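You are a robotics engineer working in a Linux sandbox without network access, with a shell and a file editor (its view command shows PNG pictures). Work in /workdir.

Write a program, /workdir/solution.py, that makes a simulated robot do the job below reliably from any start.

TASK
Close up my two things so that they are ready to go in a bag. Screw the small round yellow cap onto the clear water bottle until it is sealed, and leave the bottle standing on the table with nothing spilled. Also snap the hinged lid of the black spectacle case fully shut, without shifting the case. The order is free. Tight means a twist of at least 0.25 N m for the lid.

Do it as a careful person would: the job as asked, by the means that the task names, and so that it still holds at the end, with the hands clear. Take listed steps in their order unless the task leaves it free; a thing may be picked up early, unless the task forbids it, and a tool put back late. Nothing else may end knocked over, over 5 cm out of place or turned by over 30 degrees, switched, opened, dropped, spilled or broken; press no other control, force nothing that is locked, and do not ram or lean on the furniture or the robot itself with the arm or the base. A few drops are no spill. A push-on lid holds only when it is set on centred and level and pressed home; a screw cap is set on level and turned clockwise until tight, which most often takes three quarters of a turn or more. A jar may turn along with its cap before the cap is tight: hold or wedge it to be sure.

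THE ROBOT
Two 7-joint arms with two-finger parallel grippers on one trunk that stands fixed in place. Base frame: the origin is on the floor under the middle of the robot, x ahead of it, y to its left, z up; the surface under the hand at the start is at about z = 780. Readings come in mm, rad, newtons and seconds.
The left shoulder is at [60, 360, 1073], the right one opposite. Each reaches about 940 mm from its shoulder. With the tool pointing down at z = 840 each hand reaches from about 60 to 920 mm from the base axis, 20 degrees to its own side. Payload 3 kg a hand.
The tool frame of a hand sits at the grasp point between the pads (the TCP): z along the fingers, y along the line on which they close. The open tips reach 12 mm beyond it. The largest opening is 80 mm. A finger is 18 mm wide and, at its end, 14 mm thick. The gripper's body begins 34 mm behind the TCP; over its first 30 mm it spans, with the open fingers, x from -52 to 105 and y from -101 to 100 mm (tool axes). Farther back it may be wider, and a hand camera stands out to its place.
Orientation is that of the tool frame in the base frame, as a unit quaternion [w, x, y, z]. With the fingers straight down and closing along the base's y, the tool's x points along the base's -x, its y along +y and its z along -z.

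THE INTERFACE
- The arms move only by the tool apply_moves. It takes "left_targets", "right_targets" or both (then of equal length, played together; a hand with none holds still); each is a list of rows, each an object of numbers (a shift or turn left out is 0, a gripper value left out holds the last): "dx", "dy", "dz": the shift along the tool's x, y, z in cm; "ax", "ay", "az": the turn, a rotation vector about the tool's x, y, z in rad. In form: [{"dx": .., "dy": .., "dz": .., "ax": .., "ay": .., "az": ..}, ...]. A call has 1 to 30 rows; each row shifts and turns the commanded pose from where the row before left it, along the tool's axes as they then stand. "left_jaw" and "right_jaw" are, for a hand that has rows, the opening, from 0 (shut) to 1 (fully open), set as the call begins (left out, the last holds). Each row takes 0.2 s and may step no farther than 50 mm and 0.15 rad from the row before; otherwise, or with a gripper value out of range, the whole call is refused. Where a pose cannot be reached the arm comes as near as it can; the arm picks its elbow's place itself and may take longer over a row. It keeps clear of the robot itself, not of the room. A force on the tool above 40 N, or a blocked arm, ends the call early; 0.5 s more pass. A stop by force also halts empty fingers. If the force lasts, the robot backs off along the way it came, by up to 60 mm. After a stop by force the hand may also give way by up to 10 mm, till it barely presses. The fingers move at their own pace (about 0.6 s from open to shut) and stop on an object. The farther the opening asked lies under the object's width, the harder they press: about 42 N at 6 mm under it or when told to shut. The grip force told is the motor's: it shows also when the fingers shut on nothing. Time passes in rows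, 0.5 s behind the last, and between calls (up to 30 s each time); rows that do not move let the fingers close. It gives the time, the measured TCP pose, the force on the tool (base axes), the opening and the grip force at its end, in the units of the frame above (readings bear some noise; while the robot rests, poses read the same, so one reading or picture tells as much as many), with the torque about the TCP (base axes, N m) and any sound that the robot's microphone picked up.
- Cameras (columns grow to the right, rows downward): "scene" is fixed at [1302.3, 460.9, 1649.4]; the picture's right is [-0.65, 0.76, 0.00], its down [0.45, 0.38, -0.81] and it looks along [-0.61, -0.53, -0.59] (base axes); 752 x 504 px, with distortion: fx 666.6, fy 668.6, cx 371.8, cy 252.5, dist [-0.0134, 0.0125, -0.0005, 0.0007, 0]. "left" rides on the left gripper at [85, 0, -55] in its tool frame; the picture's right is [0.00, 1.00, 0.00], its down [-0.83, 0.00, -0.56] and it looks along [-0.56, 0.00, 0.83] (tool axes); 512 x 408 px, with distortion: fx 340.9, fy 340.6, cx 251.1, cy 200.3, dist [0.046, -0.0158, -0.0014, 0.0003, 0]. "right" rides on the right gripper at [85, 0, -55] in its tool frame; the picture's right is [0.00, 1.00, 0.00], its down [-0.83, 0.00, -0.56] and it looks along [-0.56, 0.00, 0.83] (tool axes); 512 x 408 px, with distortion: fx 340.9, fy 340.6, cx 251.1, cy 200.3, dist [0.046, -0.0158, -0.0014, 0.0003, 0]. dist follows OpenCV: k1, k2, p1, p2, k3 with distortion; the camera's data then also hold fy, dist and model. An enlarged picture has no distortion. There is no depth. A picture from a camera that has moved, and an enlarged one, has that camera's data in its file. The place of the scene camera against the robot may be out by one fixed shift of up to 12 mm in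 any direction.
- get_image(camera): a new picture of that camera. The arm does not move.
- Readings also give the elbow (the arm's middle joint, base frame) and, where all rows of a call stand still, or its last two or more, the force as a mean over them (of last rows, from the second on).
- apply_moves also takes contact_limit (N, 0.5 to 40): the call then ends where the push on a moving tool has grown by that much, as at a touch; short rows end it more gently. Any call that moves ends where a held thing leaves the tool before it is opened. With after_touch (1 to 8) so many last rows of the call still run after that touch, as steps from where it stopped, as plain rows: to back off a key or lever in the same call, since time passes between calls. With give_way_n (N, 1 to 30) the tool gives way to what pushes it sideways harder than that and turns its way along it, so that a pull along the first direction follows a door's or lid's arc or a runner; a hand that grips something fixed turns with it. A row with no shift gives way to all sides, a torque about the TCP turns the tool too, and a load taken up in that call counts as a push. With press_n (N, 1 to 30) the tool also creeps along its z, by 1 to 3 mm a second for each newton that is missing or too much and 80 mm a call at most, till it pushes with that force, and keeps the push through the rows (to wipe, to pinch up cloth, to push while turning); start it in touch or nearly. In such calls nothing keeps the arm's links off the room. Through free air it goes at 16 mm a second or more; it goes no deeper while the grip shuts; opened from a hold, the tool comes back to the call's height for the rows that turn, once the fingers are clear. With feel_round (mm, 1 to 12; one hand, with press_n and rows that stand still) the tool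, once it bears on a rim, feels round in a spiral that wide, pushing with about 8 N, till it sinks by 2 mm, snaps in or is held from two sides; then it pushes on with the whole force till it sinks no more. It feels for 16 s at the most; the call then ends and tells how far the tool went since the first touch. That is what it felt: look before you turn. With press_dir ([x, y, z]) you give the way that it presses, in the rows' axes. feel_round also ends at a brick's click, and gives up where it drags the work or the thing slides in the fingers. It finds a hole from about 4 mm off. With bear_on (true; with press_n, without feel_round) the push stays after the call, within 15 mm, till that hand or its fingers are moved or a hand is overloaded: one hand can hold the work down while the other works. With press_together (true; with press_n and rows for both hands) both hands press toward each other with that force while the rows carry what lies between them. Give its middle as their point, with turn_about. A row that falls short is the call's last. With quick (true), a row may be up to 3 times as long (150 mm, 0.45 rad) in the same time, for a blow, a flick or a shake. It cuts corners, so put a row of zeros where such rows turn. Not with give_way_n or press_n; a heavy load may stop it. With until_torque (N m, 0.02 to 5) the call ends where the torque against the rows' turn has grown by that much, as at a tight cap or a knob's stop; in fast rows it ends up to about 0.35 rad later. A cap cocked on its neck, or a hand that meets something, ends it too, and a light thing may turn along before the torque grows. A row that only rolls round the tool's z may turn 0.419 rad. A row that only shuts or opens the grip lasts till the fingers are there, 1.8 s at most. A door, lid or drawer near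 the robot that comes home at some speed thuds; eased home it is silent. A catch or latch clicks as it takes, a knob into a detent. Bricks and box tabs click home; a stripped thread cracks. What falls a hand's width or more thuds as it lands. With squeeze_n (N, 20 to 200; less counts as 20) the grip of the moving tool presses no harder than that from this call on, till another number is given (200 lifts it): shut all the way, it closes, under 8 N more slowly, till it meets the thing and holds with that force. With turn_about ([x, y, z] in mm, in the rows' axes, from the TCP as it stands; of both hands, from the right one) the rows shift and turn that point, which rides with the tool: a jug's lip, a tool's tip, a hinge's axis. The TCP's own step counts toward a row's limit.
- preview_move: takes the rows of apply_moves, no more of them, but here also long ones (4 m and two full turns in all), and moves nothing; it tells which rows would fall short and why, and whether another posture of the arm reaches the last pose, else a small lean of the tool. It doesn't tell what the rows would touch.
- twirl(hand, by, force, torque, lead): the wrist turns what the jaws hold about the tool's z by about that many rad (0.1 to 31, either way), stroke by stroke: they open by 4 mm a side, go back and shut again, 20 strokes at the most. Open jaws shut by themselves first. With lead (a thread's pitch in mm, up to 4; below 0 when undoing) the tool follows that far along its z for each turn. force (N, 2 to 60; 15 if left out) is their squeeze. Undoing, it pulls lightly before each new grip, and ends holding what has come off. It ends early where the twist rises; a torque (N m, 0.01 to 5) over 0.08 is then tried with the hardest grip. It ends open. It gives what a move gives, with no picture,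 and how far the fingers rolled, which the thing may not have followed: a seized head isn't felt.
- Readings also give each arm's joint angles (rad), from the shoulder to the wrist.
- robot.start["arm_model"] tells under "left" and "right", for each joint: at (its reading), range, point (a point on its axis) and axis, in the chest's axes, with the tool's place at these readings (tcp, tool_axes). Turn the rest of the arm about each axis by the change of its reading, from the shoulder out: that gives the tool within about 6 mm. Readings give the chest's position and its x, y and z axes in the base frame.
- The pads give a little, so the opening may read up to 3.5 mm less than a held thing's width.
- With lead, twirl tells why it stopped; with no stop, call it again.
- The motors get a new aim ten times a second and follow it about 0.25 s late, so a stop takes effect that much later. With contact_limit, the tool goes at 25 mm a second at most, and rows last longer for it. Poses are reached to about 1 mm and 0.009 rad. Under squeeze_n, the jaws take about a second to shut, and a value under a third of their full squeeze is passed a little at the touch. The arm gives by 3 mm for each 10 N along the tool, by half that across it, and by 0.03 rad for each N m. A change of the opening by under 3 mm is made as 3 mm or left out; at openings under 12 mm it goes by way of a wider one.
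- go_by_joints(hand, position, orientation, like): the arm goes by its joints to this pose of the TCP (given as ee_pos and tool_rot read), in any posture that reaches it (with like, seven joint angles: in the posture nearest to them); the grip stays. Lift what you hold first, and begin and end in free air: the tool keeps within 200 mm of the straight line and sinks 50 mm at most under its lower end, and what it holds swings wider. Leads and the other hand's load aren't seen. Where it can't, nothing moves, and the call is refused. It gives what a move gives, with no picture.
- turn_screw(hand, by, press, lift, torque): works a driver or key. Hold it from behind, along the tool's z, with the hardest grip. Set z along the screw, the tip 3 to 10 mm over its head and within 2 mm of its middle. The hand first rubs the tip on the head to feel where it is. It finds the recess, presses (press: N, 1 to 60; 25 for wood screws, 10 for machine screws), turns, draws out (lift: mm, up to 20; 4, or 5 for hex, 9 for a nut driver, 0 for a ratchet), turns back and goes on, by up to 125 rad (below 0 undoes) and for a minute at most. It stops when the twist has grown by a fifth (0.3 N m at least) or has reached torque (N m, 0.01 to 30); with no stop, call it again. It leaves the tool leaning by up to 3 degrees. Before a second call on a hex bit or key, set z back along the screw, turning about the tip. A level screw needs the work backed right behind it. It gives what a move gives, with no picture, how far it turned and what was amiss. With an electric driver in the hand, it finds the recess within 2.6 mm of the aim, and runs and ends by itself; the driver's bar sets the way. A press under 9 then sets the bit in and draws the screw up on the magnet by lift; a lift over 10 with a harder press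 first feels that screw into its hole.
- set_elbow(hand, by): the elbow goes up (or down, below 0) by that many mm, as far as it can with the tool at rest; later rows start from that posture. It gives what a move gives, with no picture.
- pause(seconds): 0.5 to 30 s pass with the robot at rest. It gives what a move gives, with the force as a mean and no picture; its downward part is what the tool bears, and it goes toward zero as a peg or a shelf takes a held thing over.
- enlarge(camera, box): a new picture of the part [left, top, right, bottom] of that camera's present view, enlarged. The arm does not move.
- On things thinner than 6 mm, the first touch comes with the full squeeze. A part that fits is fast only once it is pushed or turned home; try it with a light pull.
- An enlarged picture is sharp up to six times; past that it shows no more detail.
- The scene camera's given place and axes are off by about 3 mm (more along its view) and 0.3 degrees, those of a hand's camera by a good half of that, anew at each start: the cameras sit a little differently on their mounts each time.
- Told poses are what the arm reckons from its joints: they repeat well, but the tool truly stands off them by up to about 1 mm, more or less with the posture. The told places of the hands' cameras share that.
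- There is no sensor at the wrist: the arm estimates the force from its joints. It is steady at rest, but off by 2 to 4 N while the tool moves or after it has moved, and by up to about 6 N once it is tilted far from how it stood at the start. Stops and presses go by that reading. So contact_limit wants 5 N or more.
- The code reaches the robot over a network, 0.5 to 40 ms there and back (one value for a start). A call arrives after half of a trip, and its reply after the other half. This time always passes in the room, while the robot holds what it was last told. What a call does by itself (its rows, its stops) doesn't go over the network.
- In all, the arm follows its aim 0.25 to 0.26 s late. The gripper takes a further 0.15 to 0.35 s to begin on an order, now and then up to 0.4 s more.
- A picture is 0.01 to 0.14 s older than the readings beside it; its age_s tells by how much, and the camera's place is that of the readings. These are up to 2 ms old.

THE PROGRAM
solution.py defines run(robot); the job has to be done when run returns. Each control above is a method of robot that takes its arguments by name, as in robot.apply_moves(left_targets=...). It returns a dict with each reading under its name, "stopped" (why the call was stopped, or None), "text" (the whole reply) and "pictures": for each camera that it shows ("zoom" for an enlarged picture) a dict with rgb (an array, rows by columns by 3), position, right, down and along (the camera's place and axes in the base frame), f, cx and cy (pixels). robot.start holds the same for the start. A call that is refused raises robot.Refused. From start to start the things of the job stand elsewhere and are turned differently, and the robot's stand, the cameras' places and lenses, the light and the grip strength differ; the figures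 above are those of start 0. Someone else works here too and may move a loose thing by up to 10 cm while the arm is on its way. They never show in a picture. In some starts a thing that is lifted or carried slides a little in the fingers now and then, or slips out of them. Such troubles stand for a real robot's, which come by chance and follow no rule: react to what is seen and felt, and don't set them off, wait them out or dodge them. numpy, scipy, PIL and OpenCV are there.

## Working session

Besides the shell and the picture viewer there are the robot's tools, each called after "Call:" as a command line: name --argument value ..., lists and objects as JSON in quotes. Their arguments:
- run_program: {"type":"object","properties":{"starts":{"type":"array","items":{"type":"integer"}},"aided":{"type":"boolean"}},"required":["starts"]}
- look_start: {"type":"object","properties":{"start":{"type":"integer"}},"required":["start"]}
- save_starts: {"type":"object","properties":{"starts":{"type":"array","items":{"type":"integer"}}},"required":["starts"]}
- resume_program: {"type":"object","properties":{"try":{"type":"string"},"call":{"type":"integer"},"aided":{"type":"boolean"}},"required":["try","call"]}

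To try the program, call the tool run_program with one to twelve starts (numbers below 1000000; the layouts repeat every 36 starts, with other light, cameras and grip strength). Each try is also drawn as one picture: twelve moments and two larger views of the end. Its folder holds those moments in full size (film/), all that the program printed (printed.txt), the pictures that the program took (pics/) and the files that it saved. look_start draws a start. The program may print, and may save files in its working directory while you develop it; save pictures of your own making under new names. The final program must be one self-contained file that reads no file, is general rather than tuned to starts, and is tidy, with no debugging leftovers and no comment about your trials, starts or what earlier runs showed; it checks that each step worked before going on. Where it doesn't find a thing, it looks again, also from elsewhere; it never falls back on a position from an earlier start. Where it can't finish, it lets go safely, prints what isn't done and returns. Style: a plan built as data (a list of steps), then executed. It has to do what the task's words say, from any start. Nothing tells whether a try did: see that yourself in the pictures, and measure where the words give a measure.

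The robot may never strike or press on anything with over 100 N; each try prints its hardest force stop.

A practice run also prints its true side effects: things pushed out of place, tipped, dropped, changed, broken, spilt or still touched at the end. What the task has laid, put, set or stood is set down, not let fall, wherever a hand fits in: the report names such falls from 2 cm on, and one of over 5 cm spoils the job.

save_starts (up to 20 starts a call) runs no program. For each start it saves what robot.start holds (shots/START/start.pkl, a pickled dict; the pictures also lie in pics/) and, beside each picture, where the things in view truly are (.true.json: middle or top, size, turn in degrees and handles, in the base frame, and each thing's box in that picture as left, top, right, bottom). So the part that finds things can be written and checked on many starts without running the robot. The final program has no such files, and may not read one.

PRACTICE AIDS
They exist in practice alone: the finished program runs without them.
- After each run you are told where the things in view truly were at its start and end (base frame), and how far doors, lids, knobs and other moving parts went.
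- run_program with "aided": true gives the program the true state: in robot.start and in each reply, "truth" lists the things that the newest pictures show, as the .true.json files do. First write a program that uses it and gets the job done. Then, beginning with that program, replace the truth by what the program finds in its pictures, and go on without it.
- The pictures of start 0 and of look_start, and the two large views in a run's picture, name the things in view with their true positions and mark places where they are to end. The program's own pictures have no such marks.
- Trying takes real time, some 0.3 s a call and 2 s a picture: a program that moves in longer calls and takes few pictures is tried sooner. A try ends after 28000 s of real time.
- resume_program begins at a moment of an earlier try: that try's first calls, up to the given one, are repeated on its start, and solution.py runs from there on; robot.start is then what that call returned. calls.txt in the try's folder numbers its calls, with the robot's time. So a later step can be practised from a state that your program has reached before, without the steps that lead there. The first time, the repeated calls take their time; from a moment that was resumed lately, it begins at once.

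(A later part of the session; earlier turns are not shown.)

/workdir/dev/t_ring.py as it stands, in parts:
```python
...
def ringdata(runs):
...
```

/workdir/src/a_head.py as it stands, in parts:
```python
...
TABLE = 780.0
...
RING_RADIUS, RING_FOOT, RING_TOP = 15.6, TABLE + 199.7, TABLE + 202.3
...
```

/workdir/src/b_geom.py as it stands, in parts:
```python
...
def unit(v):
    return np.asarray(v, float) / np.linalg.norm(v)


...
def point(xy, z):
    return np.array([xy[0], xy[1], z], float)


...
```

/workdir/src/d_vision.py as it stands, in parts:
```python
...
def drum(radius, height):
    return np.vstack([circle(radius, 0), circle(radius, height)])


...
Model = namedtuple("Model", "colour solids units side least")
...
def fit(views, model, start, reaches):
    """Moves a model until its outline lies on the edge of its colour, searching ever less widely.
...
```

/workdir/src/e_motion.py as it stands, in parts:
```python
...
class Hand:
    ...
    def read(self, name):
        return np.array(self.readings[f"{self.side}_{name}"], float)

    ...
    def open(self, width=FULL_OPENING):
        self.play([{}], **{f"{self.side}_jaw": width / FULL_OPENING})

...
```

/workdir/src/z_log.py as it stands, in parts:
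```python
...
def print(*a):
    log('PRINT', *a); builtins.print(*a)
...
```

```bash
cd /workdir; cat src/g_job.py
```

```text
# ---------------------------------------------------------------- the job

# where the hands wait and look from, as (position, yaw, tilt) of the left one; the right one mirrors it
LOOKOUTS = [((450, 275, 1300), -0.5, 0.18), ((640, 380, 1300), -1.3, 0.0), ((430, 210, 1330), 0.15, 0.0)]
SHUT_LID = 10 * DEG                         # a lid that was pressed home looks no wider open than this
SOFT_HOLD = (57.0, 55.0, 53.0), 9.0         # openings tried on the thin bottle, until it is held with so many N
TWISTS = (0.44, 0.34)                       # N m: asked of the cap, and the least that will do


class Job:
    """What is known of the things, and the steps that close them up."""

    def __init__(self, robot):
        readings = dict(robot.start)
        self.hands = self.left, self.right = [Hand(side, robot, readings) for side in ("left", "right")]
        self.eyes, self.desk = Eyes(robot, self.hands), DeskTop()
        self.case = self.bottle = self.cap = None       # as last seen; the cap only while it lies on the desk
        self.cap_height = None                          # of the cap's lower edge, while it is on the bottle
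        self.home = None                                # where the bottle stood, while it stands elsewhere
        self.cap_route = self.cap_in_hand = None        # how the cap was taken, and where it sits in the tool frame
        self.surveyed = self.holding = self.snapped = self.tightened = False

    # ------------------------------------------------------------ how things stand

    @property
    def case_shut(self):
        return self.snapped and self.case is not None and self.case.angle < SHUT_LID

    @property
    def case_to_do(self):
        return self.case is not None and not self.case_shut

    @property
    def sealed(self):
        return self.tightened and self.cap_height is not None

    @property
    def bottle_to_do(self):
        cap_known = any(known is not None for known in (self.cap, self.cap_height, self.cap_in_hand))
        return self.bottle is not None and cap_known and not self.sealed

    def undone(self):
        checks = [(self.case_shut, "the spectacle case is not snapped shut"),
                  (self.sealed, "the bottle is not sealed"),
                  (self.home is None, "the bottle is not back where it stood")]
        return [words for done, words in checks if not done]

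    def other(self, hand):
        return self.right if hand is self.left else self.left

    def obstacles(self, hand, case=True, bottle=True):
        other = self.other(hand)
        shapes = other.arm.shapes(other.posture)
        if case and self.case is not None:
            shapes += self.case.shapes()
        if bottle and self.bottle is not None:
            shapes += bottle_shapes(self.bottle)
        return shapes

    # ------------------------------------------------------------ looking

    def look(self, *things):
        """Looks with both cameras and notes where the things are; returns the views and what wasn't found."""
        views, missing = [self.eyes.look(hand) for hand in self.hands], []
        if "bottle" in things:
            bottle, cap_height = self.eyes.find_bottle(views, self.bottle)
            if bottle is None:
                missing.append("bottle")
            else:
                self.bottle, self.cap_height = bottle, cap_height
        screens = [] if self.bottle is None else bottle_solids(self.bottle)
        if "case" in things:
            case = find_case([view.without(screens) for view in views], self.case)
            self.case = case or self.case
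            missing += [] if case else ["case"]
        if self.cap_height is not None:
            self.cap = None
        elif "cap" in things:
            cap = self.eyes.find_cap(views, screens)
            self.cap = self.cap if cap is None else cap
            missing += ["cap"] if cap is None else []
        return views, missing

    def require(self, thing, *others):
        if thing in self.look(thing, *others)[1]:
            raise Setback(f"the {thing} is not to be seen")

    def survey(self):
        """Finds the things afresh, from further lookouts if need be, and maps the bare desk."""
        missing, views = ["bottle", "case", "cap"], []
        self.cap_height = None
        for lookout in LOOKOUTS:
            self.park(*self.hands, lookout=lookout)
            more, missing = self.look(*missing)
            views += more
            if not missing:
                break
        for thing in missing:
            setattr(self, thing, None)
        solids = case_solids(self.case) if self.case else []
        solids += [] if self.bottle is None else bottle_solids(self.bottle)
        solids += [] if self.cap is None else LYING_CAP.solids(self.cap)
        self.desk.update(views, solids)
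        for place, radius in ((self.bottle, BOTTLE_RADIUS), (self.cap, CAP_RADIUS)):
            if place is not None:
                self.desk.free(place, radius)
        self.park(*self.hands)
        self.surveyed = True

    # ------------------------------------------------------------ coming and going

    def park(self, *hands, lookout=LOOKOUTS[0]):
        """Takes the hands to their lookouts; one that finds the other in its way goes second."""
        (place, yaw, tilt), waiting = lookout, list(hands)
        for hand in 2 * hands:
            side = 1 if hand is self.left else -1
            pose = (np.array(place, float) * [1, side, 1], tool(side * yaw, tilt))
            if hand in waiting and not alike(pose, hand.pose):
                planned = plan(hand.arm, [Route(0.0, [pose])], self.obstacles(hand), now=hand.posture)
                if planned is None:
                    continue
                hand.swing(pose, planned.posture)
            waiting = [other for other in waiting if other is not hand]
        if waiting:
            raise Setback(f"the {waiting[0].side} hand has no way to its lookout")

    def leave(self, hand):
        """Draws the hand back along its fingers and up into free air."""
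        if hand.pose[0][2] < TRAVEL_HEIGHT - 10:
            hand.move(way_out(hand.pose))

    def come_over(self, hand, thing, routes, seeds=UPRIGHT_SEEDS, watch=("bottle", "case"), **ignored):
        """Goes to the start of the best route, looks again, and returns that route's poses as they now lie."""
        for _ in range(3):
            planned = plan(hand.arm, routes(), self.obstacles(hand, **ignored), seeds, hand.posture)
            if planned is None:
                break
            hand.swing(planned.route.poses[0], planned.posture)
            self.require(thing, *watch)
            near = [route for route in routes() if alike(route.poses[0], hand.pose)]
            planned = plan(hand.arm, near, self.obstacles(hand, **ignored), [hand.posture], least=3.0)
            if planned is not None:
                return planned.route.poses
        raise Setback(f"the {hand.side} hand has no way to the {thing}")

    def withdraw(self):
        """Puts down what the hands hold and takes them into free air."""
        self.surveyed = self.holding = False
        if self.cap_in_hand is not None:
            self.cap_in_hand = None
            if self.right.width > CAP_RADIUS:
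                self.right.attempt([raised(self.right.pose), *self.cap_route[:2]])
                self.right.attempt(self.cap_route[2:3], step=10, contact_limit=8)
        for hand in (self.right, self.left):
            if hand.width < FULL_OPENING - 3:
                hand.open(min(FULL_OPENING, hand.width + 25))
            if hand.pose[0][2] < TRAVEL_HEIGHT - 10:
                hand.attempt(way_out(hand.pose))

    # ------------------------------------------------------------ moving the bottle

    def best_hold(self, bottle):
        """A hold for the left hand that leaves the right one room to fetch the cap and screw it on."""
        left, right = self.left.arm, self.right.arm
        shapes = bottle_shapes(bottle) + (self.case._replace(angle=0.0).shapes() if self.case else [])
        work = [[screw_route(right, bottle)]] + ([] if self.cap is None else [cap_routes(right, self.cap, bottle)])
        if not all(plan(right, routes, shapes, least=10.0) for routes in work):
            return None
        clutter = self.desk.clutter(bottle)
        holds = [plan(left, [hold_route(bottle, R)], shapes + clutter, OVERTURNED_SEEDS, least=8.0) for R in HOLD_TOOLS]
        for hold in sorted(filter(None, holds), key=lambda hold: hold.cost):
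            if all(plan(right, routes, shapes + left.shapes(hold.final_posture), least=10.0) for routes in work):
                return hold
        return None

    def case_hand(self, bottle):
        """A hand that can close the case while the bottle stands there."""
        shapes = [] if bottle is None else bottle_shapes(bottle)
        low = self.case._replace(angle=min(self.case.angle, LID_LOW))
        for hand in sorted(self.hands, key=lambda hand: apart(hand.arm.shoulder, self.case)):
            work = [press_routes(hand.arm, low)] + ([swing_routes(self.case, self.case)] if self.case.angle > LID_LOW else [])
            if all(plan(hand.arm, routes, shapes, least=10.0) for routes in work):
                return hand
        return None

    def workable(self, bottle):
        return ((not self.bottle_to_do or self.best_hold(bottle) is not None)
                and (not self.case_to_do or self.case_hand(bottle) is not None))

    def choose_carry(self, score, acceptable):
        """The hand and the path to the acceptable place of the lowest score."""
        shapes = self.case.shapes() if self.case else []
        room = self.desk.room(shapes + ([] if self.cap is None else [post(self.cap, TABLE, TABLE + 10, CAP_RADIUS)]))
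        options = []
        for hand in self.hands:
            reach = self.desk.distance(hand.arm.shoulder)
            cost, path_to = self.desk.paths(self.bottle, room, reach < CARRY_REACH)
            scores = score(cost, room) + 0.3 * max(0.0, apart(self.bottle, hand.arm.shoulder) - 750)
            for _ in range(16):
                cell = int(np.argmin(scores))
                if np.isfinite(scores.flat[cell]):
                    options.append((scores.flat[cell], hand, path_to(cell)))
                    scores[self.desk.distance(options[-1][2][-1]) < 35] = np.inf
        for _, hand, path in sorted(options, key=lambda option: option[0]):
            if plan(hand.arm, carry_routes(hand.arm, path, NECK_GRIP), shapes, least=10.0) and acceptable(path[-1]):
                return hand, path
        raise Setback("there is no way to carry the bottle to a fitting place")

    def carry(self, hand, path):
        """Takes the bottle by its neck along the path, just off the table, and stands it down."""
        def routes():
            if apart(self.bottle, path[0]) > 15:
                raise Setback("the bottle has been moved")
            return carry_routes(hand.arm, [self.bottle, *path[1:]], NECK_GRIP if self.cap_height is None else CAPPED_GRIP)
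        hand.open(60)
        poses = self.come_over(hand, "bottle", routes, watch=("case", "cap"), bottle=False)
        hand.move(poses[:3], step=20)
        if not 20 < hand.grip(60) < 37:
            raise Setback("the fingers missed the bottle's neck")
        self.home = self.bottle if self.home is None else self.home

        def neck_sag():
            drop = sag(self.eyes.look(hand), RING_POINTS, hand.pose[0] - (poses[2][0][2] - RING_FOOT) * UP)
            if drop is None:
                raise Setback("the bottle's neck is not to be seen between the fingers")
            return drop
        at_rest = neck_sag()
        try:
            hand.move(poses[3:4], step=4)
            for pose in poses[4:-3]:
                hand.move([pose], step=11)
                self.bottle = hand.pose[0][:2]
                if abs(neck_sag() - at_rest) > 3:
                    raise Setback("the bottle slid in the fingers")
        finally:
            hand.attempt([(point(hand.aim[0], poses[2][0][2] - 2), hand.aim[1])], step=2, contact_limit=6)
        hand.open(60)
        self.leave(hand)
        self.require("bottle")
        if apart(self.bottle, path[-1]) > 12:
            raise Setback("the bottle didn't come to stand where it should")
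        hand.open()
        self.park(hand)

    def make_room(self):
        """Brings the bottle to where both hands can work, unless it stands there already."""
        def score(cost, room):
            left, right = (self.desk.distance(hand.arm.shoulder) for hand in self.hands)
            wants = [left - 860, right - 745, 85 - room] + ([] if self.cap is None else [130 - self.desk.distance(self.cap)])
            scores = 0.7 * cost + 2 * np.maximum(0, wants).sum(axis=0)
            return np.where((room > BOTTLE_RADIUS + 28) & (left < 915) & (right < 785), scores, np.inf)
        if not self.workable(self.bottle):
            self.carry(*self.choose_carry(score, self.workable))

    def put_back(self):
        def score(cost, room):
            away = self.desk.distance(self.home)
            return np.where(np.isfinite(cost) & (away < 45), 10 * away + 8 * np.maximum(0, BOTTLE_RADIUS + 14 - room), np.inf)
        if apart(self.bottle, self.home) > 20:
            self.survey()
            if self.bottle is None:
                raise Setback("the bottle is not to be seen")
            self.carry(*self.choose_carry(score, lambda place: True))
        self.home = None

    # ------------------------------------------------------------ the case

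    def hand_for_case(self):
        hand = self.case_hand(self.bottle)
        if hand is None:
            raise Setback("neither hand has a way to the case")
        self.park(self.other(hand))
        return hand

    def swing_lid(self):
        """Pinches the upright lid and brings it forward; pushing it there would slide the case."""
        hand, place = self.hand_for_case(), None

        def routes():
            return swing_routes(self.case, place or self.case)
        for _ in range(2):
            hand.open(64)
            poses = self.come_over(hand, "case", routes, case=False)
            place = place or self.case
            hand.move(poses[:2])
            hand.move(poses[2:3], step=15)
            if not 1.5 < hand.grip(30) < 16:
                raise Setback("the fingers missed the lid's wall")
            hand.move(poses[3:-2], step=6, turn=0.06)
            hand.open(52)
            hand.move(poses[-2:], step=25)
            self.park(hand)
            self.case = place._replace(angle=55 * DEG)
            self.require("case")
            if self.case.angle > LID_LOW:
                raise Setback("the lid didn't come along")
            if not 4.5 < apart(self.case, place) < 25:
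                break

    def press_lid(self):
        """Presses the lid down with the fingertips, ever harder until its catch clicks."""
        hand = self.hand_for_case()
        hand.open(0)
        poses = self.come_over(hand, "case", lambda: press_routes(hand.arm, self.case), case=False)
        hand.heard = ""
        hand.move(poses[:3])
        hand.attempt(poses[3:], step=8)
        for force in (8, 18, 30):
            hand.play([{}] * 6, press_n=force, press_dir=hand.downward)
            if "click" in hand.heard:
                break
        self.snapped = hand.pose[0][2] < poses[-1][0][2] + 3
        self.leave(hand)
        hand.open()
        self.park(hand)
        self.case = self.case._replace(angle=0.0)
        self.require("case")
        if not self.case_shut:
            raise Setback("the lid didn't stay down")

    # ------------------------------------------------------------ the bottle

    def hold_bottle(self):
        hand, hold = self.left, self.best_hold(self.bottle)
        if hold is None:
            raise Setback("the hands have no room at the bottle")
        R, planned_for = hold.route.poses[0][1], self.bottle

        def routes():
            if apart(self.bottle, planned_for) > 15:
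                raise Setback("the bottle has been moved")
            return [hold_route(self.bottle, R)]
        self.park(self.right)
        hand.open()
        poses = self.come_over(hand, "bottle", routes, [hold.posture], watch=("case", "cap"))
        hand.move(poses[:2])
        hand.move([hold_grip(self.bottle, R)], step=15)
        widths, force = SOFT_HOLD
        for width in widths:
            hand.grip(20, width)
            if hand.read("grip_force") > force:
                self.holding = True
                return
            hand.open(74)
        raise Setback("the fingers missed the bottle")

    def take_cap(self):
        hand = self.right
        hand.open(56)
        poses = self.come_over(hand, "cap", lambda: cap_routes(hand.arm, self.cap, self.bottle), watch=("case",))
        hand.move(poses[:2])
        cap = self.eyes.find_cap([self.eyes.look(hand)], bottle_solids(self.bottle))
        if cap is None or apart(cap, self.cap) > 10:
            raise Setback("the cap is no longer where it was")
        poses[2] = cap_grip(cap, poses[2][1])
        hand.move([backed(poses[2], 25), poses[2]], step=15)
        if abs(hand.grip(25) - 2 * CAP_RADIUS) > 4.5:
            raise Setback("the fingers missed the cap")
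        held = fit([self.eyes.look(hand)], LYING_CAP._replace(side=1), cap, (5, 2, 1))
        if held.quality < 0.6:
            raise Setback("the cap is not to be seen between the fingers")
        place, R = hand.pose
        self.cap, self.cap_route, self.cap_in_hand = None, poses, (point(held.values, TABLE) - place) @ R

    def seat_cap(self):
        """Takes the cap over the mouth, centres it by eye, and presses it onto the neck."""
        hand = self.right
        hand.move(self.cap_route[3:], step=25)
        R = hand.aim[1]

        def with_cap_at(height):
            return point(self.bottle, height) - R @ self.cap_in_hand, R
        view = self.eyes.look(hand)
        drop = sag(view, CAP_POINTS, hand.pose[0] + hand.pose[1] @ self.cap_in_hand)
        print("drop", drop, self.cap_in_hand)
        if drop is None:
            raise Setback("the cap no longer sits in the fingers")
        if drop > 1.5:
            self.cap_in_hand = self.cap_in_hand - drop * UP @ R
        ring = fit([self.eyes.closer(view, point(self.bottle, MOUTH))], RING, self.bottle, (5, 2, 1))
        print("ring", ring)
        if ring.quality < RING.least or ring.seen < 0.25:
            raise Setback("the bottle's neck is not to be seen under the cap")
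        self.bottle = ring.values
        hand.move([with_cap_at(MOUTH + 8), with_cap_at(MOUTH + 1)], step=6)
        seated = with_cap_at(CAP_SEATED + 2)[0][2]
        hand.play([{}] * 8, press_n=8, press_dir=hand.downward)
        if hand.pose[0][2] > seated:
            hand.play([{}] * 3, press_n=10, press_dir=hand.downward, feel_round=5)
        if hand.pose[0][2] > seated:
            raise Setback("the cap didn't go down over the neck")
        hand.open(50)
        self.cap_in_hand = None
        self.leave(hand)
        self.require("bottle")
        if self.cap_height is None:
            raise Setback("the cap didn't stay on the neck")

    def screw_cap(self):
        """Turns the cap until the twist rises, and sees that it has come all the way down."""
        hand = self.right
        hand.open(50)
        poses = self.come_over(hand, "bottle", lambda: [screw_route(hand.arm, self.bottle)], watch=())
        if self.cap_height is None:
            raise Setback("the cap is no longer on the bottle")
        hand.move([poses[0], (point(self.bottle, self.cap_height + SCREW_GRIP), poses[0][1])], step=20)
        firm = any(hand.twirl(8.0, twist) for twist in TWISTS)
        self.leave(hand)
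        self.require("bottle")
        self.tightened = firm and self.cap_height is not None and self.cap_height < CAP_TIGHT + 1.5
        if not self.sealed:
            raise Setback("the cap didn't come down tight")

    def let_go(self):
        self.right.open()
        self.park(self.right)
        self.left.open()
        self.holding = False
        self.leave(self.left)
        self.park(self.left)

    def check(self):
        self.survey()
        if self.undone():
            raise Setback("; ".join(self.undone()))


# A step: what it does, the part of the job that it serves, when it is due, and the method that does it.
Step = namedtuple("Step", "words part due act")

PLAN = [
    Step("find the things", "looking", lambda job: not job.surveyed, Job.survey),
    Step("make room to work", "room", lambda job: job.bottle is not None, Job.make_room),
    Step("bring the lid forward", "case", lambda job: job.case_to_do and job.case.angle > LID_LOW, Job.swing_lid),
    Step("snap the lid shut", "case", lambda job: job.case_to_do, Job.press_lid),
    Step("hold the bottle", "bottle", lambda job: job.bottle_to_do, Job.hold_bottle),
    Step("take the cap", "bottle", lambda job: job.holding and job.cap is not None, Job.take_cap),
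    Step("set the cap on the neck", "bottle", lambda job: job.cap_in_hand is not None, Job.seat_cap),
    Step("screw the cap tight", "bottle", lambda job: job.holding and not job.sealed, Job.screw_cap),
    Step("let go of the bottle", "bottle", lambda job: job.holding, Job.let_go),
    Step("put the bottle back", "return", lambda job: job.home is not None and job.bottle is not None, Job.put_back),
    Step("check the result", "checking", lambda job: True, Job.check),
]
TRIES = {"looking": 3, "room": 8, "case": 4, "bottle": 6, "return": 8, "checking": 2}


def run(robot):
    """Works through the plan; after a setback, lets go, looks afresh and takes up what is still due."""
    job, setbacks = Job(robot), Counter()
    while setbacks["looking"] < TRIES["looking"]:
        try:
            for step in PLAN:
                if setbacks[step.part] < TRIES[step.part] and step.due(job):
                    step.act(job)
            break
        except Setback as setback:
            print(f"Could not {step.words}: {setback}.")
            setbacks[step.part] += 1
            job.withdraw()
    print("Not done: " + "; ".join(job.undone()) + "." if job.undone() else "The bottle is sealed and the case is shut.")
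```

```bash
cd /workdir; cat src/z_log.py; cat dev/vlib.py dev/x_base.py dev/jlib.py dev/ev.sh dev/lg.sh dev/sub.py dev/t_ring.py build.sh; ls dev runs
```

```text
# ---------------------------------------------------------------- DEV
import builtins, pickle
np.set_printoptions(precision=1, suppress=True, linewidth=200)
_log = open('log.txt', 'w')
def log(*a):
    _log.write(' '.join(str(x) for x in a) + '\n'); _log.flush()
def print(*a):
    log('PRINT', *a); builtins.print(*a)
def things(reply):
    t = reply.get('truth') or []
    return {x['name']: x for x in (t.get('things', []) if isinstance(t, dict) else t)}
def extra(reply):
    return [l for l in reply['text'].split('\n') if l and not l.startswith(('left_', 'right_', 'chest', 'right joints', 'left joints', 'time_s'))]
_sag = sag
def sag(*a):
    r = _sag(*a); log('     sag', r if r is None else round(r, 1)); return r
_call = Hand.call
def _logged(self, name, **kw):
    try: r = _call(self, name, **kw)
    except Setback as e:
        log('  !!', e); raise
    log('  %6.1f' % r['time_s'], self.side[0], name, {k: (len(v) if 'targets' in k else v) for k, v in kw.items() if k not in ('position', 'orientation', 'like', 'hand')},
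        'tcp', self.pose[0], 'w', self.width, 'g', self.read('grip_force'), 'F', self.read('ft_force'), 'q', np.round(self.posture, 2).tolist(), *extra(r))
    return r
Hand.call = _logged
import time as _time, traceback
def _truth(reply):
    T = things(reply); o = []
    for n, k in (('water bottle', 'B'), ('lid', 'cap'), ('spectacle case', 'case'), ('spectacle case lid', 'L')):
        if n in T: o.append('%s %s' % (k, [T[n][a] for a in ('centre', 'yaw', 'tilt', 'now') if a in T[n]]))
    return ' '.join(o)
_look = Job.look
def _l(self, *a):
    t = _time.process_time(); r = _look(self, *a)
    log('  LOOK', a, 'missing', r[1], 'case', self.case and np.array(self.case) / [1, 1, DEG, DEG], 'bottle', self.bottle, 'capz', self.cap_height and round(self.cap_height, 2), 'cap', self.cap, 'cpu %.1f' % (_time.process_time() - t))
    return r
Job.look = _l
_elook = Eyes.look
def _el(self, hand):
    r = self.robot.get_image(camera=hand.side)
    if r.get('truth'): log('     truth', hand.side[0], _truth(r))
    return self.develop(hand, r['pictures'][hand.side])
Eyes.look = _el
def _wrap(step):
    def act(job):
        log('STEP', step.words); _now[0] = step.words; t = _time.process_time()
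        try: step.act(job)
        finally: log('  cpu %.1f' % (_time.process_time() - t))
    return step._replace(act=act)
PLAN = [_wrap(s) for s in PLAN]

class _Proxy:
    def __init__(self, robot):
        self._r, self.n, self.start, self.Refused = robot, 0, robot.start, robot.Refused
        self.recs, self.T = [], {}
    def __getattr__(self, name):
        def call(**kw):
            self.n += 1
            r = getattr(self._r, name)(**kw)
            if r.get('truth'): self.T.update(things(r))
            if name in ('get_image', 'enlarge'):
                self.recs.append(dict(n=self.n, name=name, cam=kw['camera'], step=_now[0], truth={k: self.T[k] for k in ('water bottle', 'lid', 'spectacle case', 'spectacle case lid') if k in self.T},
                                      fresh=list(things(r)), hands={h.side: (h.pose, h.width, h.posture) for h in _job[0].hands} if _job else None))
                pickle.dump(self.recs, open('recs.pkl', 'wb'))
            return r
        return call
_job, _now = [], ['']
_init = Job.__init__
def _i(self, robot):
    _init(self, _Proxy(robot)); _job.append(self)
Job.__init__ = _i
import sys,pickle,time,json,glob; sys.path.insert(0,'/workdir/dev')
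from lay import layout
from util import load
from PIL import Image
for f in ['a_head','b_geom','c_kin','d_vision']: exec(open(f'/workdir/src/{f}.py').read())
np.set_printoptions(precision=1, suppress=True, linewidth=200)
def draw(view,solids,im=None,k=2,col=(0,255,0)):
    if im is None: im=cv2.resize(np.clip(view.rgb*(0.6+0.4*view.clear[...,None]),0,255).astype(np.uint8),None,fx=k,fy=k,interpolation=cv2.INTER_CUBIC)
    at,n,l=outline(view,solids)
    for p,w in zip(at,l):
        if w>0: cv2.circle(im,(int((p[0]+.5)*k),int((p[1]+.5)*k)),1,col,-1)
    return im
def start_views(n,cal=True):
    s=pickle.load(open(f'/workdir/shots/{n}/start.pkl','rb')); V=[];E=[]
    for h in ('left','right'):
        pose=(np.array(s[h+'_ee_pos']),Rotation.from_quat(np.roll(s[h+'_tool_rot'],-1)).as_matrix())
        p=s['pictures'][h]; g=white_balance(p); e=mount_error(View(p,g),pose,s[h+'_width']); E.append(e)
        V.append(View(p,g,pose[1]@e*cal,finger_screens(pose,80)))
    return V,E
def runview(run,name,side=None,width=80):
    side=side or name.split('_')[1]
    d=f'/workdir/runs/{run}/pics/'
    f0=glob.glob(d+f'000_{side}.png') or sorted(glob.glob(d+f'*_{side}.png'))
    g=white_balance(load(f0[0])); p=load(d+name+'.png')
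    scr=[]
    if 'zoom' not in name:
        A=np.array([p['right'],p['down'],p['along']]).T; C=np.array([[0,1,0],unit([-.83,0,-.56]),unit([-.56,0,.83])]).T
        R=A@C.T; scr=finger_screens((p['position']-R@[85,0,-55],R),width)
    return View(p,g,0,scr)
CAMROT=np.array([[0,1,0],unit([-.83,0,-.56]),unit([-.56,0,.83])]).T
_mounts={}
def toolpose(p):
    R=np.array([p['right'],p['down'],p['along']]).T@CAMROT.T
    return (p['position']-R@[85,0,-55],R)
def mount(run,side):
    if (run,side) not in _mounts:
        p=load(f'/workdir/runs/{run}/pics/000_{side}.png'); g=white_balance(p)
        _mounts[run,side]=mount_error(View(p,g),toolpose(p),80.1),g
    return _mounts[run,side]
def calview(run,name,side=None,width=None,cal=1):
    d=f'/workdir/runs/{run}/pics/'; p=load(d+name+'.png'); parent=p
    if 'zoom' in name:
        k=int(name[:3])
        for f in sorted(glob.glob(d+'*_left.png')+glob.glob(d+'*_right.png'),reverse=True):
            if int(f.split('/')[-1][:3])<k:
                q=json.load(open(f.replace('.png','.json')))
                if np.linalg.norm(np.array(q['position'])-p['position'])<1.5: parent=load(f); side=f.split('_')[-1][:-4]; break
    else: side=name.split('_')[1]
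    e,g=mount(run,side); pose=toolpose(parent)
    v=View(p,g,pose[1]@e*cal,finger_screens(pose,width) if width else []); v.pose=pose; v.side=side
    return v
def recs(run):
    R=pickle.load(open(f'/workdir/runs/{run}/recs.pkl','rb'))
    F=sorted((f for f in glob.glob(f'/workdir/runs/{run}/pics/*.png') if int(f.split('/')[-1].split('_')[0])>0),key=lambda f:int(f.split('/')[-1].split('_')[0]))
    assert len(F)==len(R),(len(F),len(R))
    for r,f in zip(R,F): r['file'],r['run'],r['pic']=f,run,f.split('/')[-1][:-4]
    return R
def recview(r,screens=True):
    e,g=mount(r['run'],r['cam']); pose,width,_=r['hands'][r['cam']]
    return View(load(r['file']),g,pose[1]@e,finger_screens(pose,width) if screens else [])
def crop(r,c,size=36,px_out=200,txt='',solids=None):
    p=load(r['file']); v=recview(r); c=np.array(c,float); px=v.project(c); h=size*v.scale(c)
    if not(0<px[0]<512 and 0<px[1]<408): return None
    k=px_out/(2*h); M=np.array([[k,0,px_out/2-k*px[0]],[0,k,px_out/2-k*px[1]]])
    im=cv2.warpAffine(p['rgb'],M,(px_out,px_out),flags=cv2.INTER_CUBIC)
    if solids:
        at,n,l=outline(v,solids,40)
        for q in at: cv2.circle(im,tuple(np.round(M@[*q,1]).astype(int).tolist()),1,(0,255,0),-1)
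    cv2.putText(im,r['run'][-2:]+' '+r['pic']+' '+txt,(2,12),0,.4,(255,0,255)); return im
def sheet(ims,cols=6,out='/tmp/m.png'):
    ims=[i for i in ims if i is not None]
    while len(ims)%cols: ims.append(ims[0]*0)
    Image.fromarray(np.vstack([np.hstack(ims[i:i+cols]) for i in range(0,len(ims),cols)])).save(out)
class Bare(Hand):
    def __init__(self, side, robot, readings):
        self.side, self.robot, self.readings = side, robot, readings
        self.aim = self.pose; self.heard = ""
def bare(robot):
    r = dict(robot.start); return Bare('left', robot, r), Bare('right', robot, r)
def tr(robot, cam='scene'):
    r = robot.get_image(camera=cam); log('     truth', _truth(r)); return r
def shift(hand, d, **k):
    return hand.attempt([(hand.aim[0] + np.array(d, float), hand.aim[1])], **k)
exec(open('/workdir/dev/vlib.py').read())
for f in ['e_motion','f_routes','g_job']: exec(open(f'/workdir/src/{f}.py').read())
class Fake:
    def __init__(s,n): s.start=pickle.load(open(f'/workdir/shots/{n}/start.pkl','rb'))
def fakejob(n):
    j=Job(Fake(n)); c,cap,b,T=layout(n)
    j.case=Case(c[0],c[1],0,100*DEG); j.cap=cap; j.bottle=b
    for h in j.hands: h.readings[h.side+'_joint angles']=[0.23, -0.57, -0.02, 2.08, 0.04, 1.46, -0.3]
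    g=j.desk.grid; j.desk.bare[:]=(g[...,0]>max(c[0]-150,480))&~((g[...,0]>c[0]+135)&(g[...,1]<-200))
    j.desk.covered=~j.desk.bare; j.desk.free(b,32)
    return j
#!/bin/bash
# ev.sh run [pattern] : key events
grep -v "truth r" /workdir/runs/$1/log.txt | grep -E "${2:-squeeze|twirl|PRINT|heard|feel|sag}" | sed -e "s/'left_targets'/rows/; s/'right_targets'/rows/; s/ q \[[^]]*\]//; s/'press_dir': \[[^]]*\]//; s/apply_moves/mv/; s/  */ /g; s/ cpu.*//; s/ F \[[^]]*\]//; s/{[^}]*}//" | cut -c1-${3:-170} | awk '/^ sag/{printf "%s", $0; s=1; next} {if(s)print ""; s=0; print}'
#!/bin/bash
# lg.sh run 'pattern' nlines
grep -m1 -A${3:-30} "$2" /workdir/runs/$1/log.txt | grep -v "truth r" | sed -e "s/'left_targets'/rows/; s/'right_targets'/rows/; s/ q \[[^]]*\]//; s/'press_dir': \[[^]]*\]//; s/apply_moves/mv/; s/  */ /g" | cut -c1-${4:-230}
def sub(p,*pairs):
    s=open(p).read()
    for a,b in pairs:
        assert a in s,(p,a)
        s=s.replace(a,b)
    open(p,'w').write(s)
exec(open('/workdir/dev/vlib.py').read())
def ringdata(runs):
    D=[]
    for run in runs:
        seen=set()
        for r in recs(run):
            b=r['truth'].get('water bottle')
            if r['name']!='enlarge' or not b or b['tilt']>1: continue
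            c=r['truth'].get('lid')
            if c and c['centre'][2]>950 and c['tilt']>5: continue
            v=recview(r); P=point(b['centre'],RING_TOP); px=v.project(P)
            if np.linalg.norm(px-[256,205])>120 or v.shows(RING_POINTS+P)<0.6: continue
            key=tuple(np.round((v.position-P)/25))+(c and c['centre'][2]>950,)
            if key in seen: continue
            seen.add(key); D.append((r,v,np.array(b['centre'])))
    return D
if __name__=='__main__':
    D=ringdata(sys.argv[1:]); print(len(D))
    rows=[]
    for r,v,b in D:
        f=fit([v],RING,b[:2],(3,1)); d=point(b,RING_TOP)-v.position; u=unit(d[:2]); e=f.values-b[:2]
        rows.append((np.degrees(np.arctan2(np.hypot(*d[:2]),-d[2])),np.linalg.norm(d),e@u,u[0]*e[1]-u[1]*e[0],f.quality,b[2]-886))
    A=np.array(rows)
    for lo,hi in ((0,200),(200,300),(300,900)):
        for a0,a1 in ((0,30),(30,45),(45,90)):
            m=(A[:,1]>=lo)&(A[:,1]<hi)&(A[:,0]>=a0)&(A[:,0]<a1)
            if m.any(): print(lo,a0,m.sum(),'along %.1f sd %.1f  across %.1f sd %.1f q min %.2f med %.2f'%(A[m,2].mean(),A[m,2].std(),A[m,3].mean(),A[m,3].std(),A[m,4].min(),np.median(A[m,4])))
    o=np.argsort(A[:,4])[:12]
    sheet([crop(D[i][0],point(D[i][2],RING_TOP),24,300,'%.2f'%A[i,4],RING.solids(fit([D[i][1]],RING,D[i][2][:2],(3,1)).values)) for i in o],4)
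#!/bin/bash
# build.sh [dev] [extra.py]
cd /workdir
cat src/[a-y]_*.py > solution.py
if [ "$1" = dev ]; then cat src/z_log.py >> solution.py; fi
if [ -n "$2" ]; then cat $2 >> solution.py; fi
python -m py_compile solution.py
dev:
base0.py
brief.sh
consts.py
e1.py
e2.py
e3.py
e4.py
e5.py
e6.py
e7.py
e8.py
ev.sh
head.py
jlib.py
kin.py
lay.py
lg.sh
lib.py
mont.py
p1.py
show_case.sh
src_ctx2
sub.py
t1.py
t_ring.py
t_room.py
util.py
vlib.py
x_base.py
x_case.py

runs:
003_start0
004_start29
005_start29
006_start29
007_start29
008_start25
008_start29
009_start23
010_start23
011_start16
012_start16
013_start16
014_start16
015_start17
015_start29
016_start0
016_start10
016_start12
016_start17
016_start2
016_start20
016_start31
016_start5
017_start16
017_start17
018_start16
018_start17
019_start12
019_start16
019_start17
020_start0
020_start12
020_start17
021_start16
021_start17
022_start1
022_start3
022_start4
022_start6
022_start7
022_start8
023_start7
024_start7
025_start1
026_start1
027_start1
028_start1
028_start6
028_start7
028_start8
029_start7
030_start7
```

```bash
cd /workdir; cat > /tmp/t.py <<'E'
exec(open('/workdir/dev/t_ring.py').read().split("if __name__")[0])
D=ringdata(['028_start1','028_start6','028_start7','028_start8']); print(len(D))
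for rad,foot in ((15.6,198.4),(15.2,198.4),(15.2,197.8),(14.8,197.8),(14.8,197.2),(15.0,198.0)):
  for reaches in ((3,1),(3,1.5)):
    P=drum(rad,RING_TOP-TABLE-foot)
    M=Model("yellow", lambda xy: [P + point(xy, TABLE+foot)], (1, 1), 1, 0.75)
    rows=[]
    for r,v,b in D:
        f=fit([v],M,b[:2],reaches); d=point(b,RING_TOP)-v.position; u=unit(d[:2]); e=f.values-b[:2]
        rows.append((np.degrees(np.arctan2(np.hypot(*d[:2]),-d[2])),np.linalg.norm(d),e@u,u[0]*e[1]-u[1]*e[0],f.quality,r['step'].startswith('set the cap') and np.linalg.norm(d)<150))
    A=np.array(rows); s=''
    for name,m in (('seat',A[:,5]>0),('close<45',(A[:,1]<200)&(A[:,0]<45)&(A[:,5]==0)),('close>45',(A[:,1]<200)&(A[:,0]>=45)&(A[:,5]==0)),('far',A[:,1]>=200)):
        s+=' | %s %d al %.1f±%.1f ac %.1f±%.1f q %.2f'%(name,m.sum(),A[m,2].mean(),A[m,2].std(),A[m,3].mean(),A[m,3].std(),A[m,4].min())
    print(rad,foot,reaches,s)
E
python /tmp/t.py
```

```text
58
15.6 198.4 (3, 1)  | seat 3 al -0.5±0.8 ac 0.1±1.3 q 0.69 | close<45 5 al -0.0±0.3 ac 0.2±0.9 q 0.90 | close>45 13 al -0.6±0.7 ac 0.3±0.7 q 0.92 | far 37 al -0.0±1.6 ac 0.5±1.3 q 0.96
15.6 198.4 (3, 1.5)  | seat 3 al -0.4±0.7 ac 0.1±0.6 q 0.96 | close<45 5 al -0.1±0.3 ac 0.2±0.9 q 0.90 | close>45 13 al -0.6±0.7 ac 0.3±0.7 q 0.95 | far 37 al -0.1±1.5 ac 0.5±1.3 q 0.96
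15.2 198.4 (3, 1)  | seat 3 al -0.8±0.8 ac 0.3±0.4 q 0.83 | close<45 5 al -0.6±0.3 ac 0.2±1.0 q 0.78 | close>45 13 al -1.1±0.7 ac 0.4±0.8 q 0.90 | far 37 al -0.6±1.6 ac 0.5±1.4 q 0.79
15.2 198.4 (3, 1.5)  | seat 3 al -0.8±0.8 ac 0.2±0.5 q 1.00 | close<45 5 al -0.6±0.3 ac 0.2±0.9 q 0.75 | close>45 13 al -1.1±0.7 ac 0.4±0.8 q 0.90 | far 37 al -0.6±1.5 ac 0.5±1.4 q 0.79
15.2 197.8 (3, 1)  | seat 3 al -0.4±0.8 ac 0.2±0.5 q 0.86 | close<45 5 al -0.3±0.3 ac 0.2±1.0 q 0.75 | close>45 13 al -0.4±0.6 ac 0.4±0.8 q 0.84 | far 37 al 0.1±1.5 ac 0.5±1.4 q 0.79
15.2 197.8 (3, 1.5)  | seat 3 al -0.4±0.8 ac 0.1±0.5 q 1.00 | close<45 5 al -0.3±0.3 ac 0.2±1.0 q 0.75 | close>45 13 al -0.4±0.6 ac 0.4±0.8 q 0.91 | far 37 al 0.1±1.5 ac 0.5±1.4 q 0.76
14.8 197.8 (3, 1)  | seat 3 al -0.9±0.7 ac 0.0±0.6 q 1.00 | close<45 5 al -0.6±0.4 ac 0.5±1.3 q 0.73 | close>45 13 al -0.8±0.7 ac 0.7±0.9 q 0.80 | far 37 al -0.4±1.5 ac 0.6±1.5 q 0.71
14.8 197.8 (3, 1.5)  | seat 3 al -0.9±0.7 ac 0.1±0.6 q 0.99 | close<45 5 al -0.8±0.3 ac 0.5±1.2 q 0.77 | close>45 13 al -0.9±0.7 ac 0.6±0.9 q 0.82 | far 37 al -0.4±1.5 ac 0.6±1.4 q 0.71
14.8 197.2 (3, 1)  | seat 3 al -0.5±0.7 ac 0.0±0.6 q 1.00 | close<45 5 al -0.4±0.4 ac 0.5±1.4 q 0.73 | close>45 13 al -0.0±0.7 ac 0.8±1.0 q 0.75 | far 37 al 0.3±1.5 ac 0.6±1.5 q 0.69
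14.8 197.2 (3, 1.5)  | seat 3 al -0.6±0.7 ac 0.1±0.6 q 0.96 | close<45 5 al -0.5±0.4 ac 0.5±1.2 q 0.72 | close>45 13 al -0.1±0.7 ac 0.8±1.0 q 0.79 | far 37 al 0.3±1.5 ac 0.6±1.4 q 0.73
15.0 198.0 (3, 1)  | seat 3 al -0.7±0.8 ac 0.1±0.5 q 0.97 | close<45 5 al -0.6±0.3 ac 0.4±1.2 q 0.77 | close>45 13 al -0.9±0.6 ac 0.5±0.8 q 0.82 | far 37 al -0.4±1.5 ac 0.5±1.4 q 0.76
15.0 198.0 (3, 1.5)  | seat 3 al -0.8±0.8 ac 0.1±0.6 q 1.00 | close<45 5 al -0.7±0.3 ac 0.3±1.1 q 0.72 | close>45 13 al -0.9±0.6 ac 0.5±0.8 q 0.84 | far 37 al -0.4±1.5 ac 0.5±1.4 q 0.76
```

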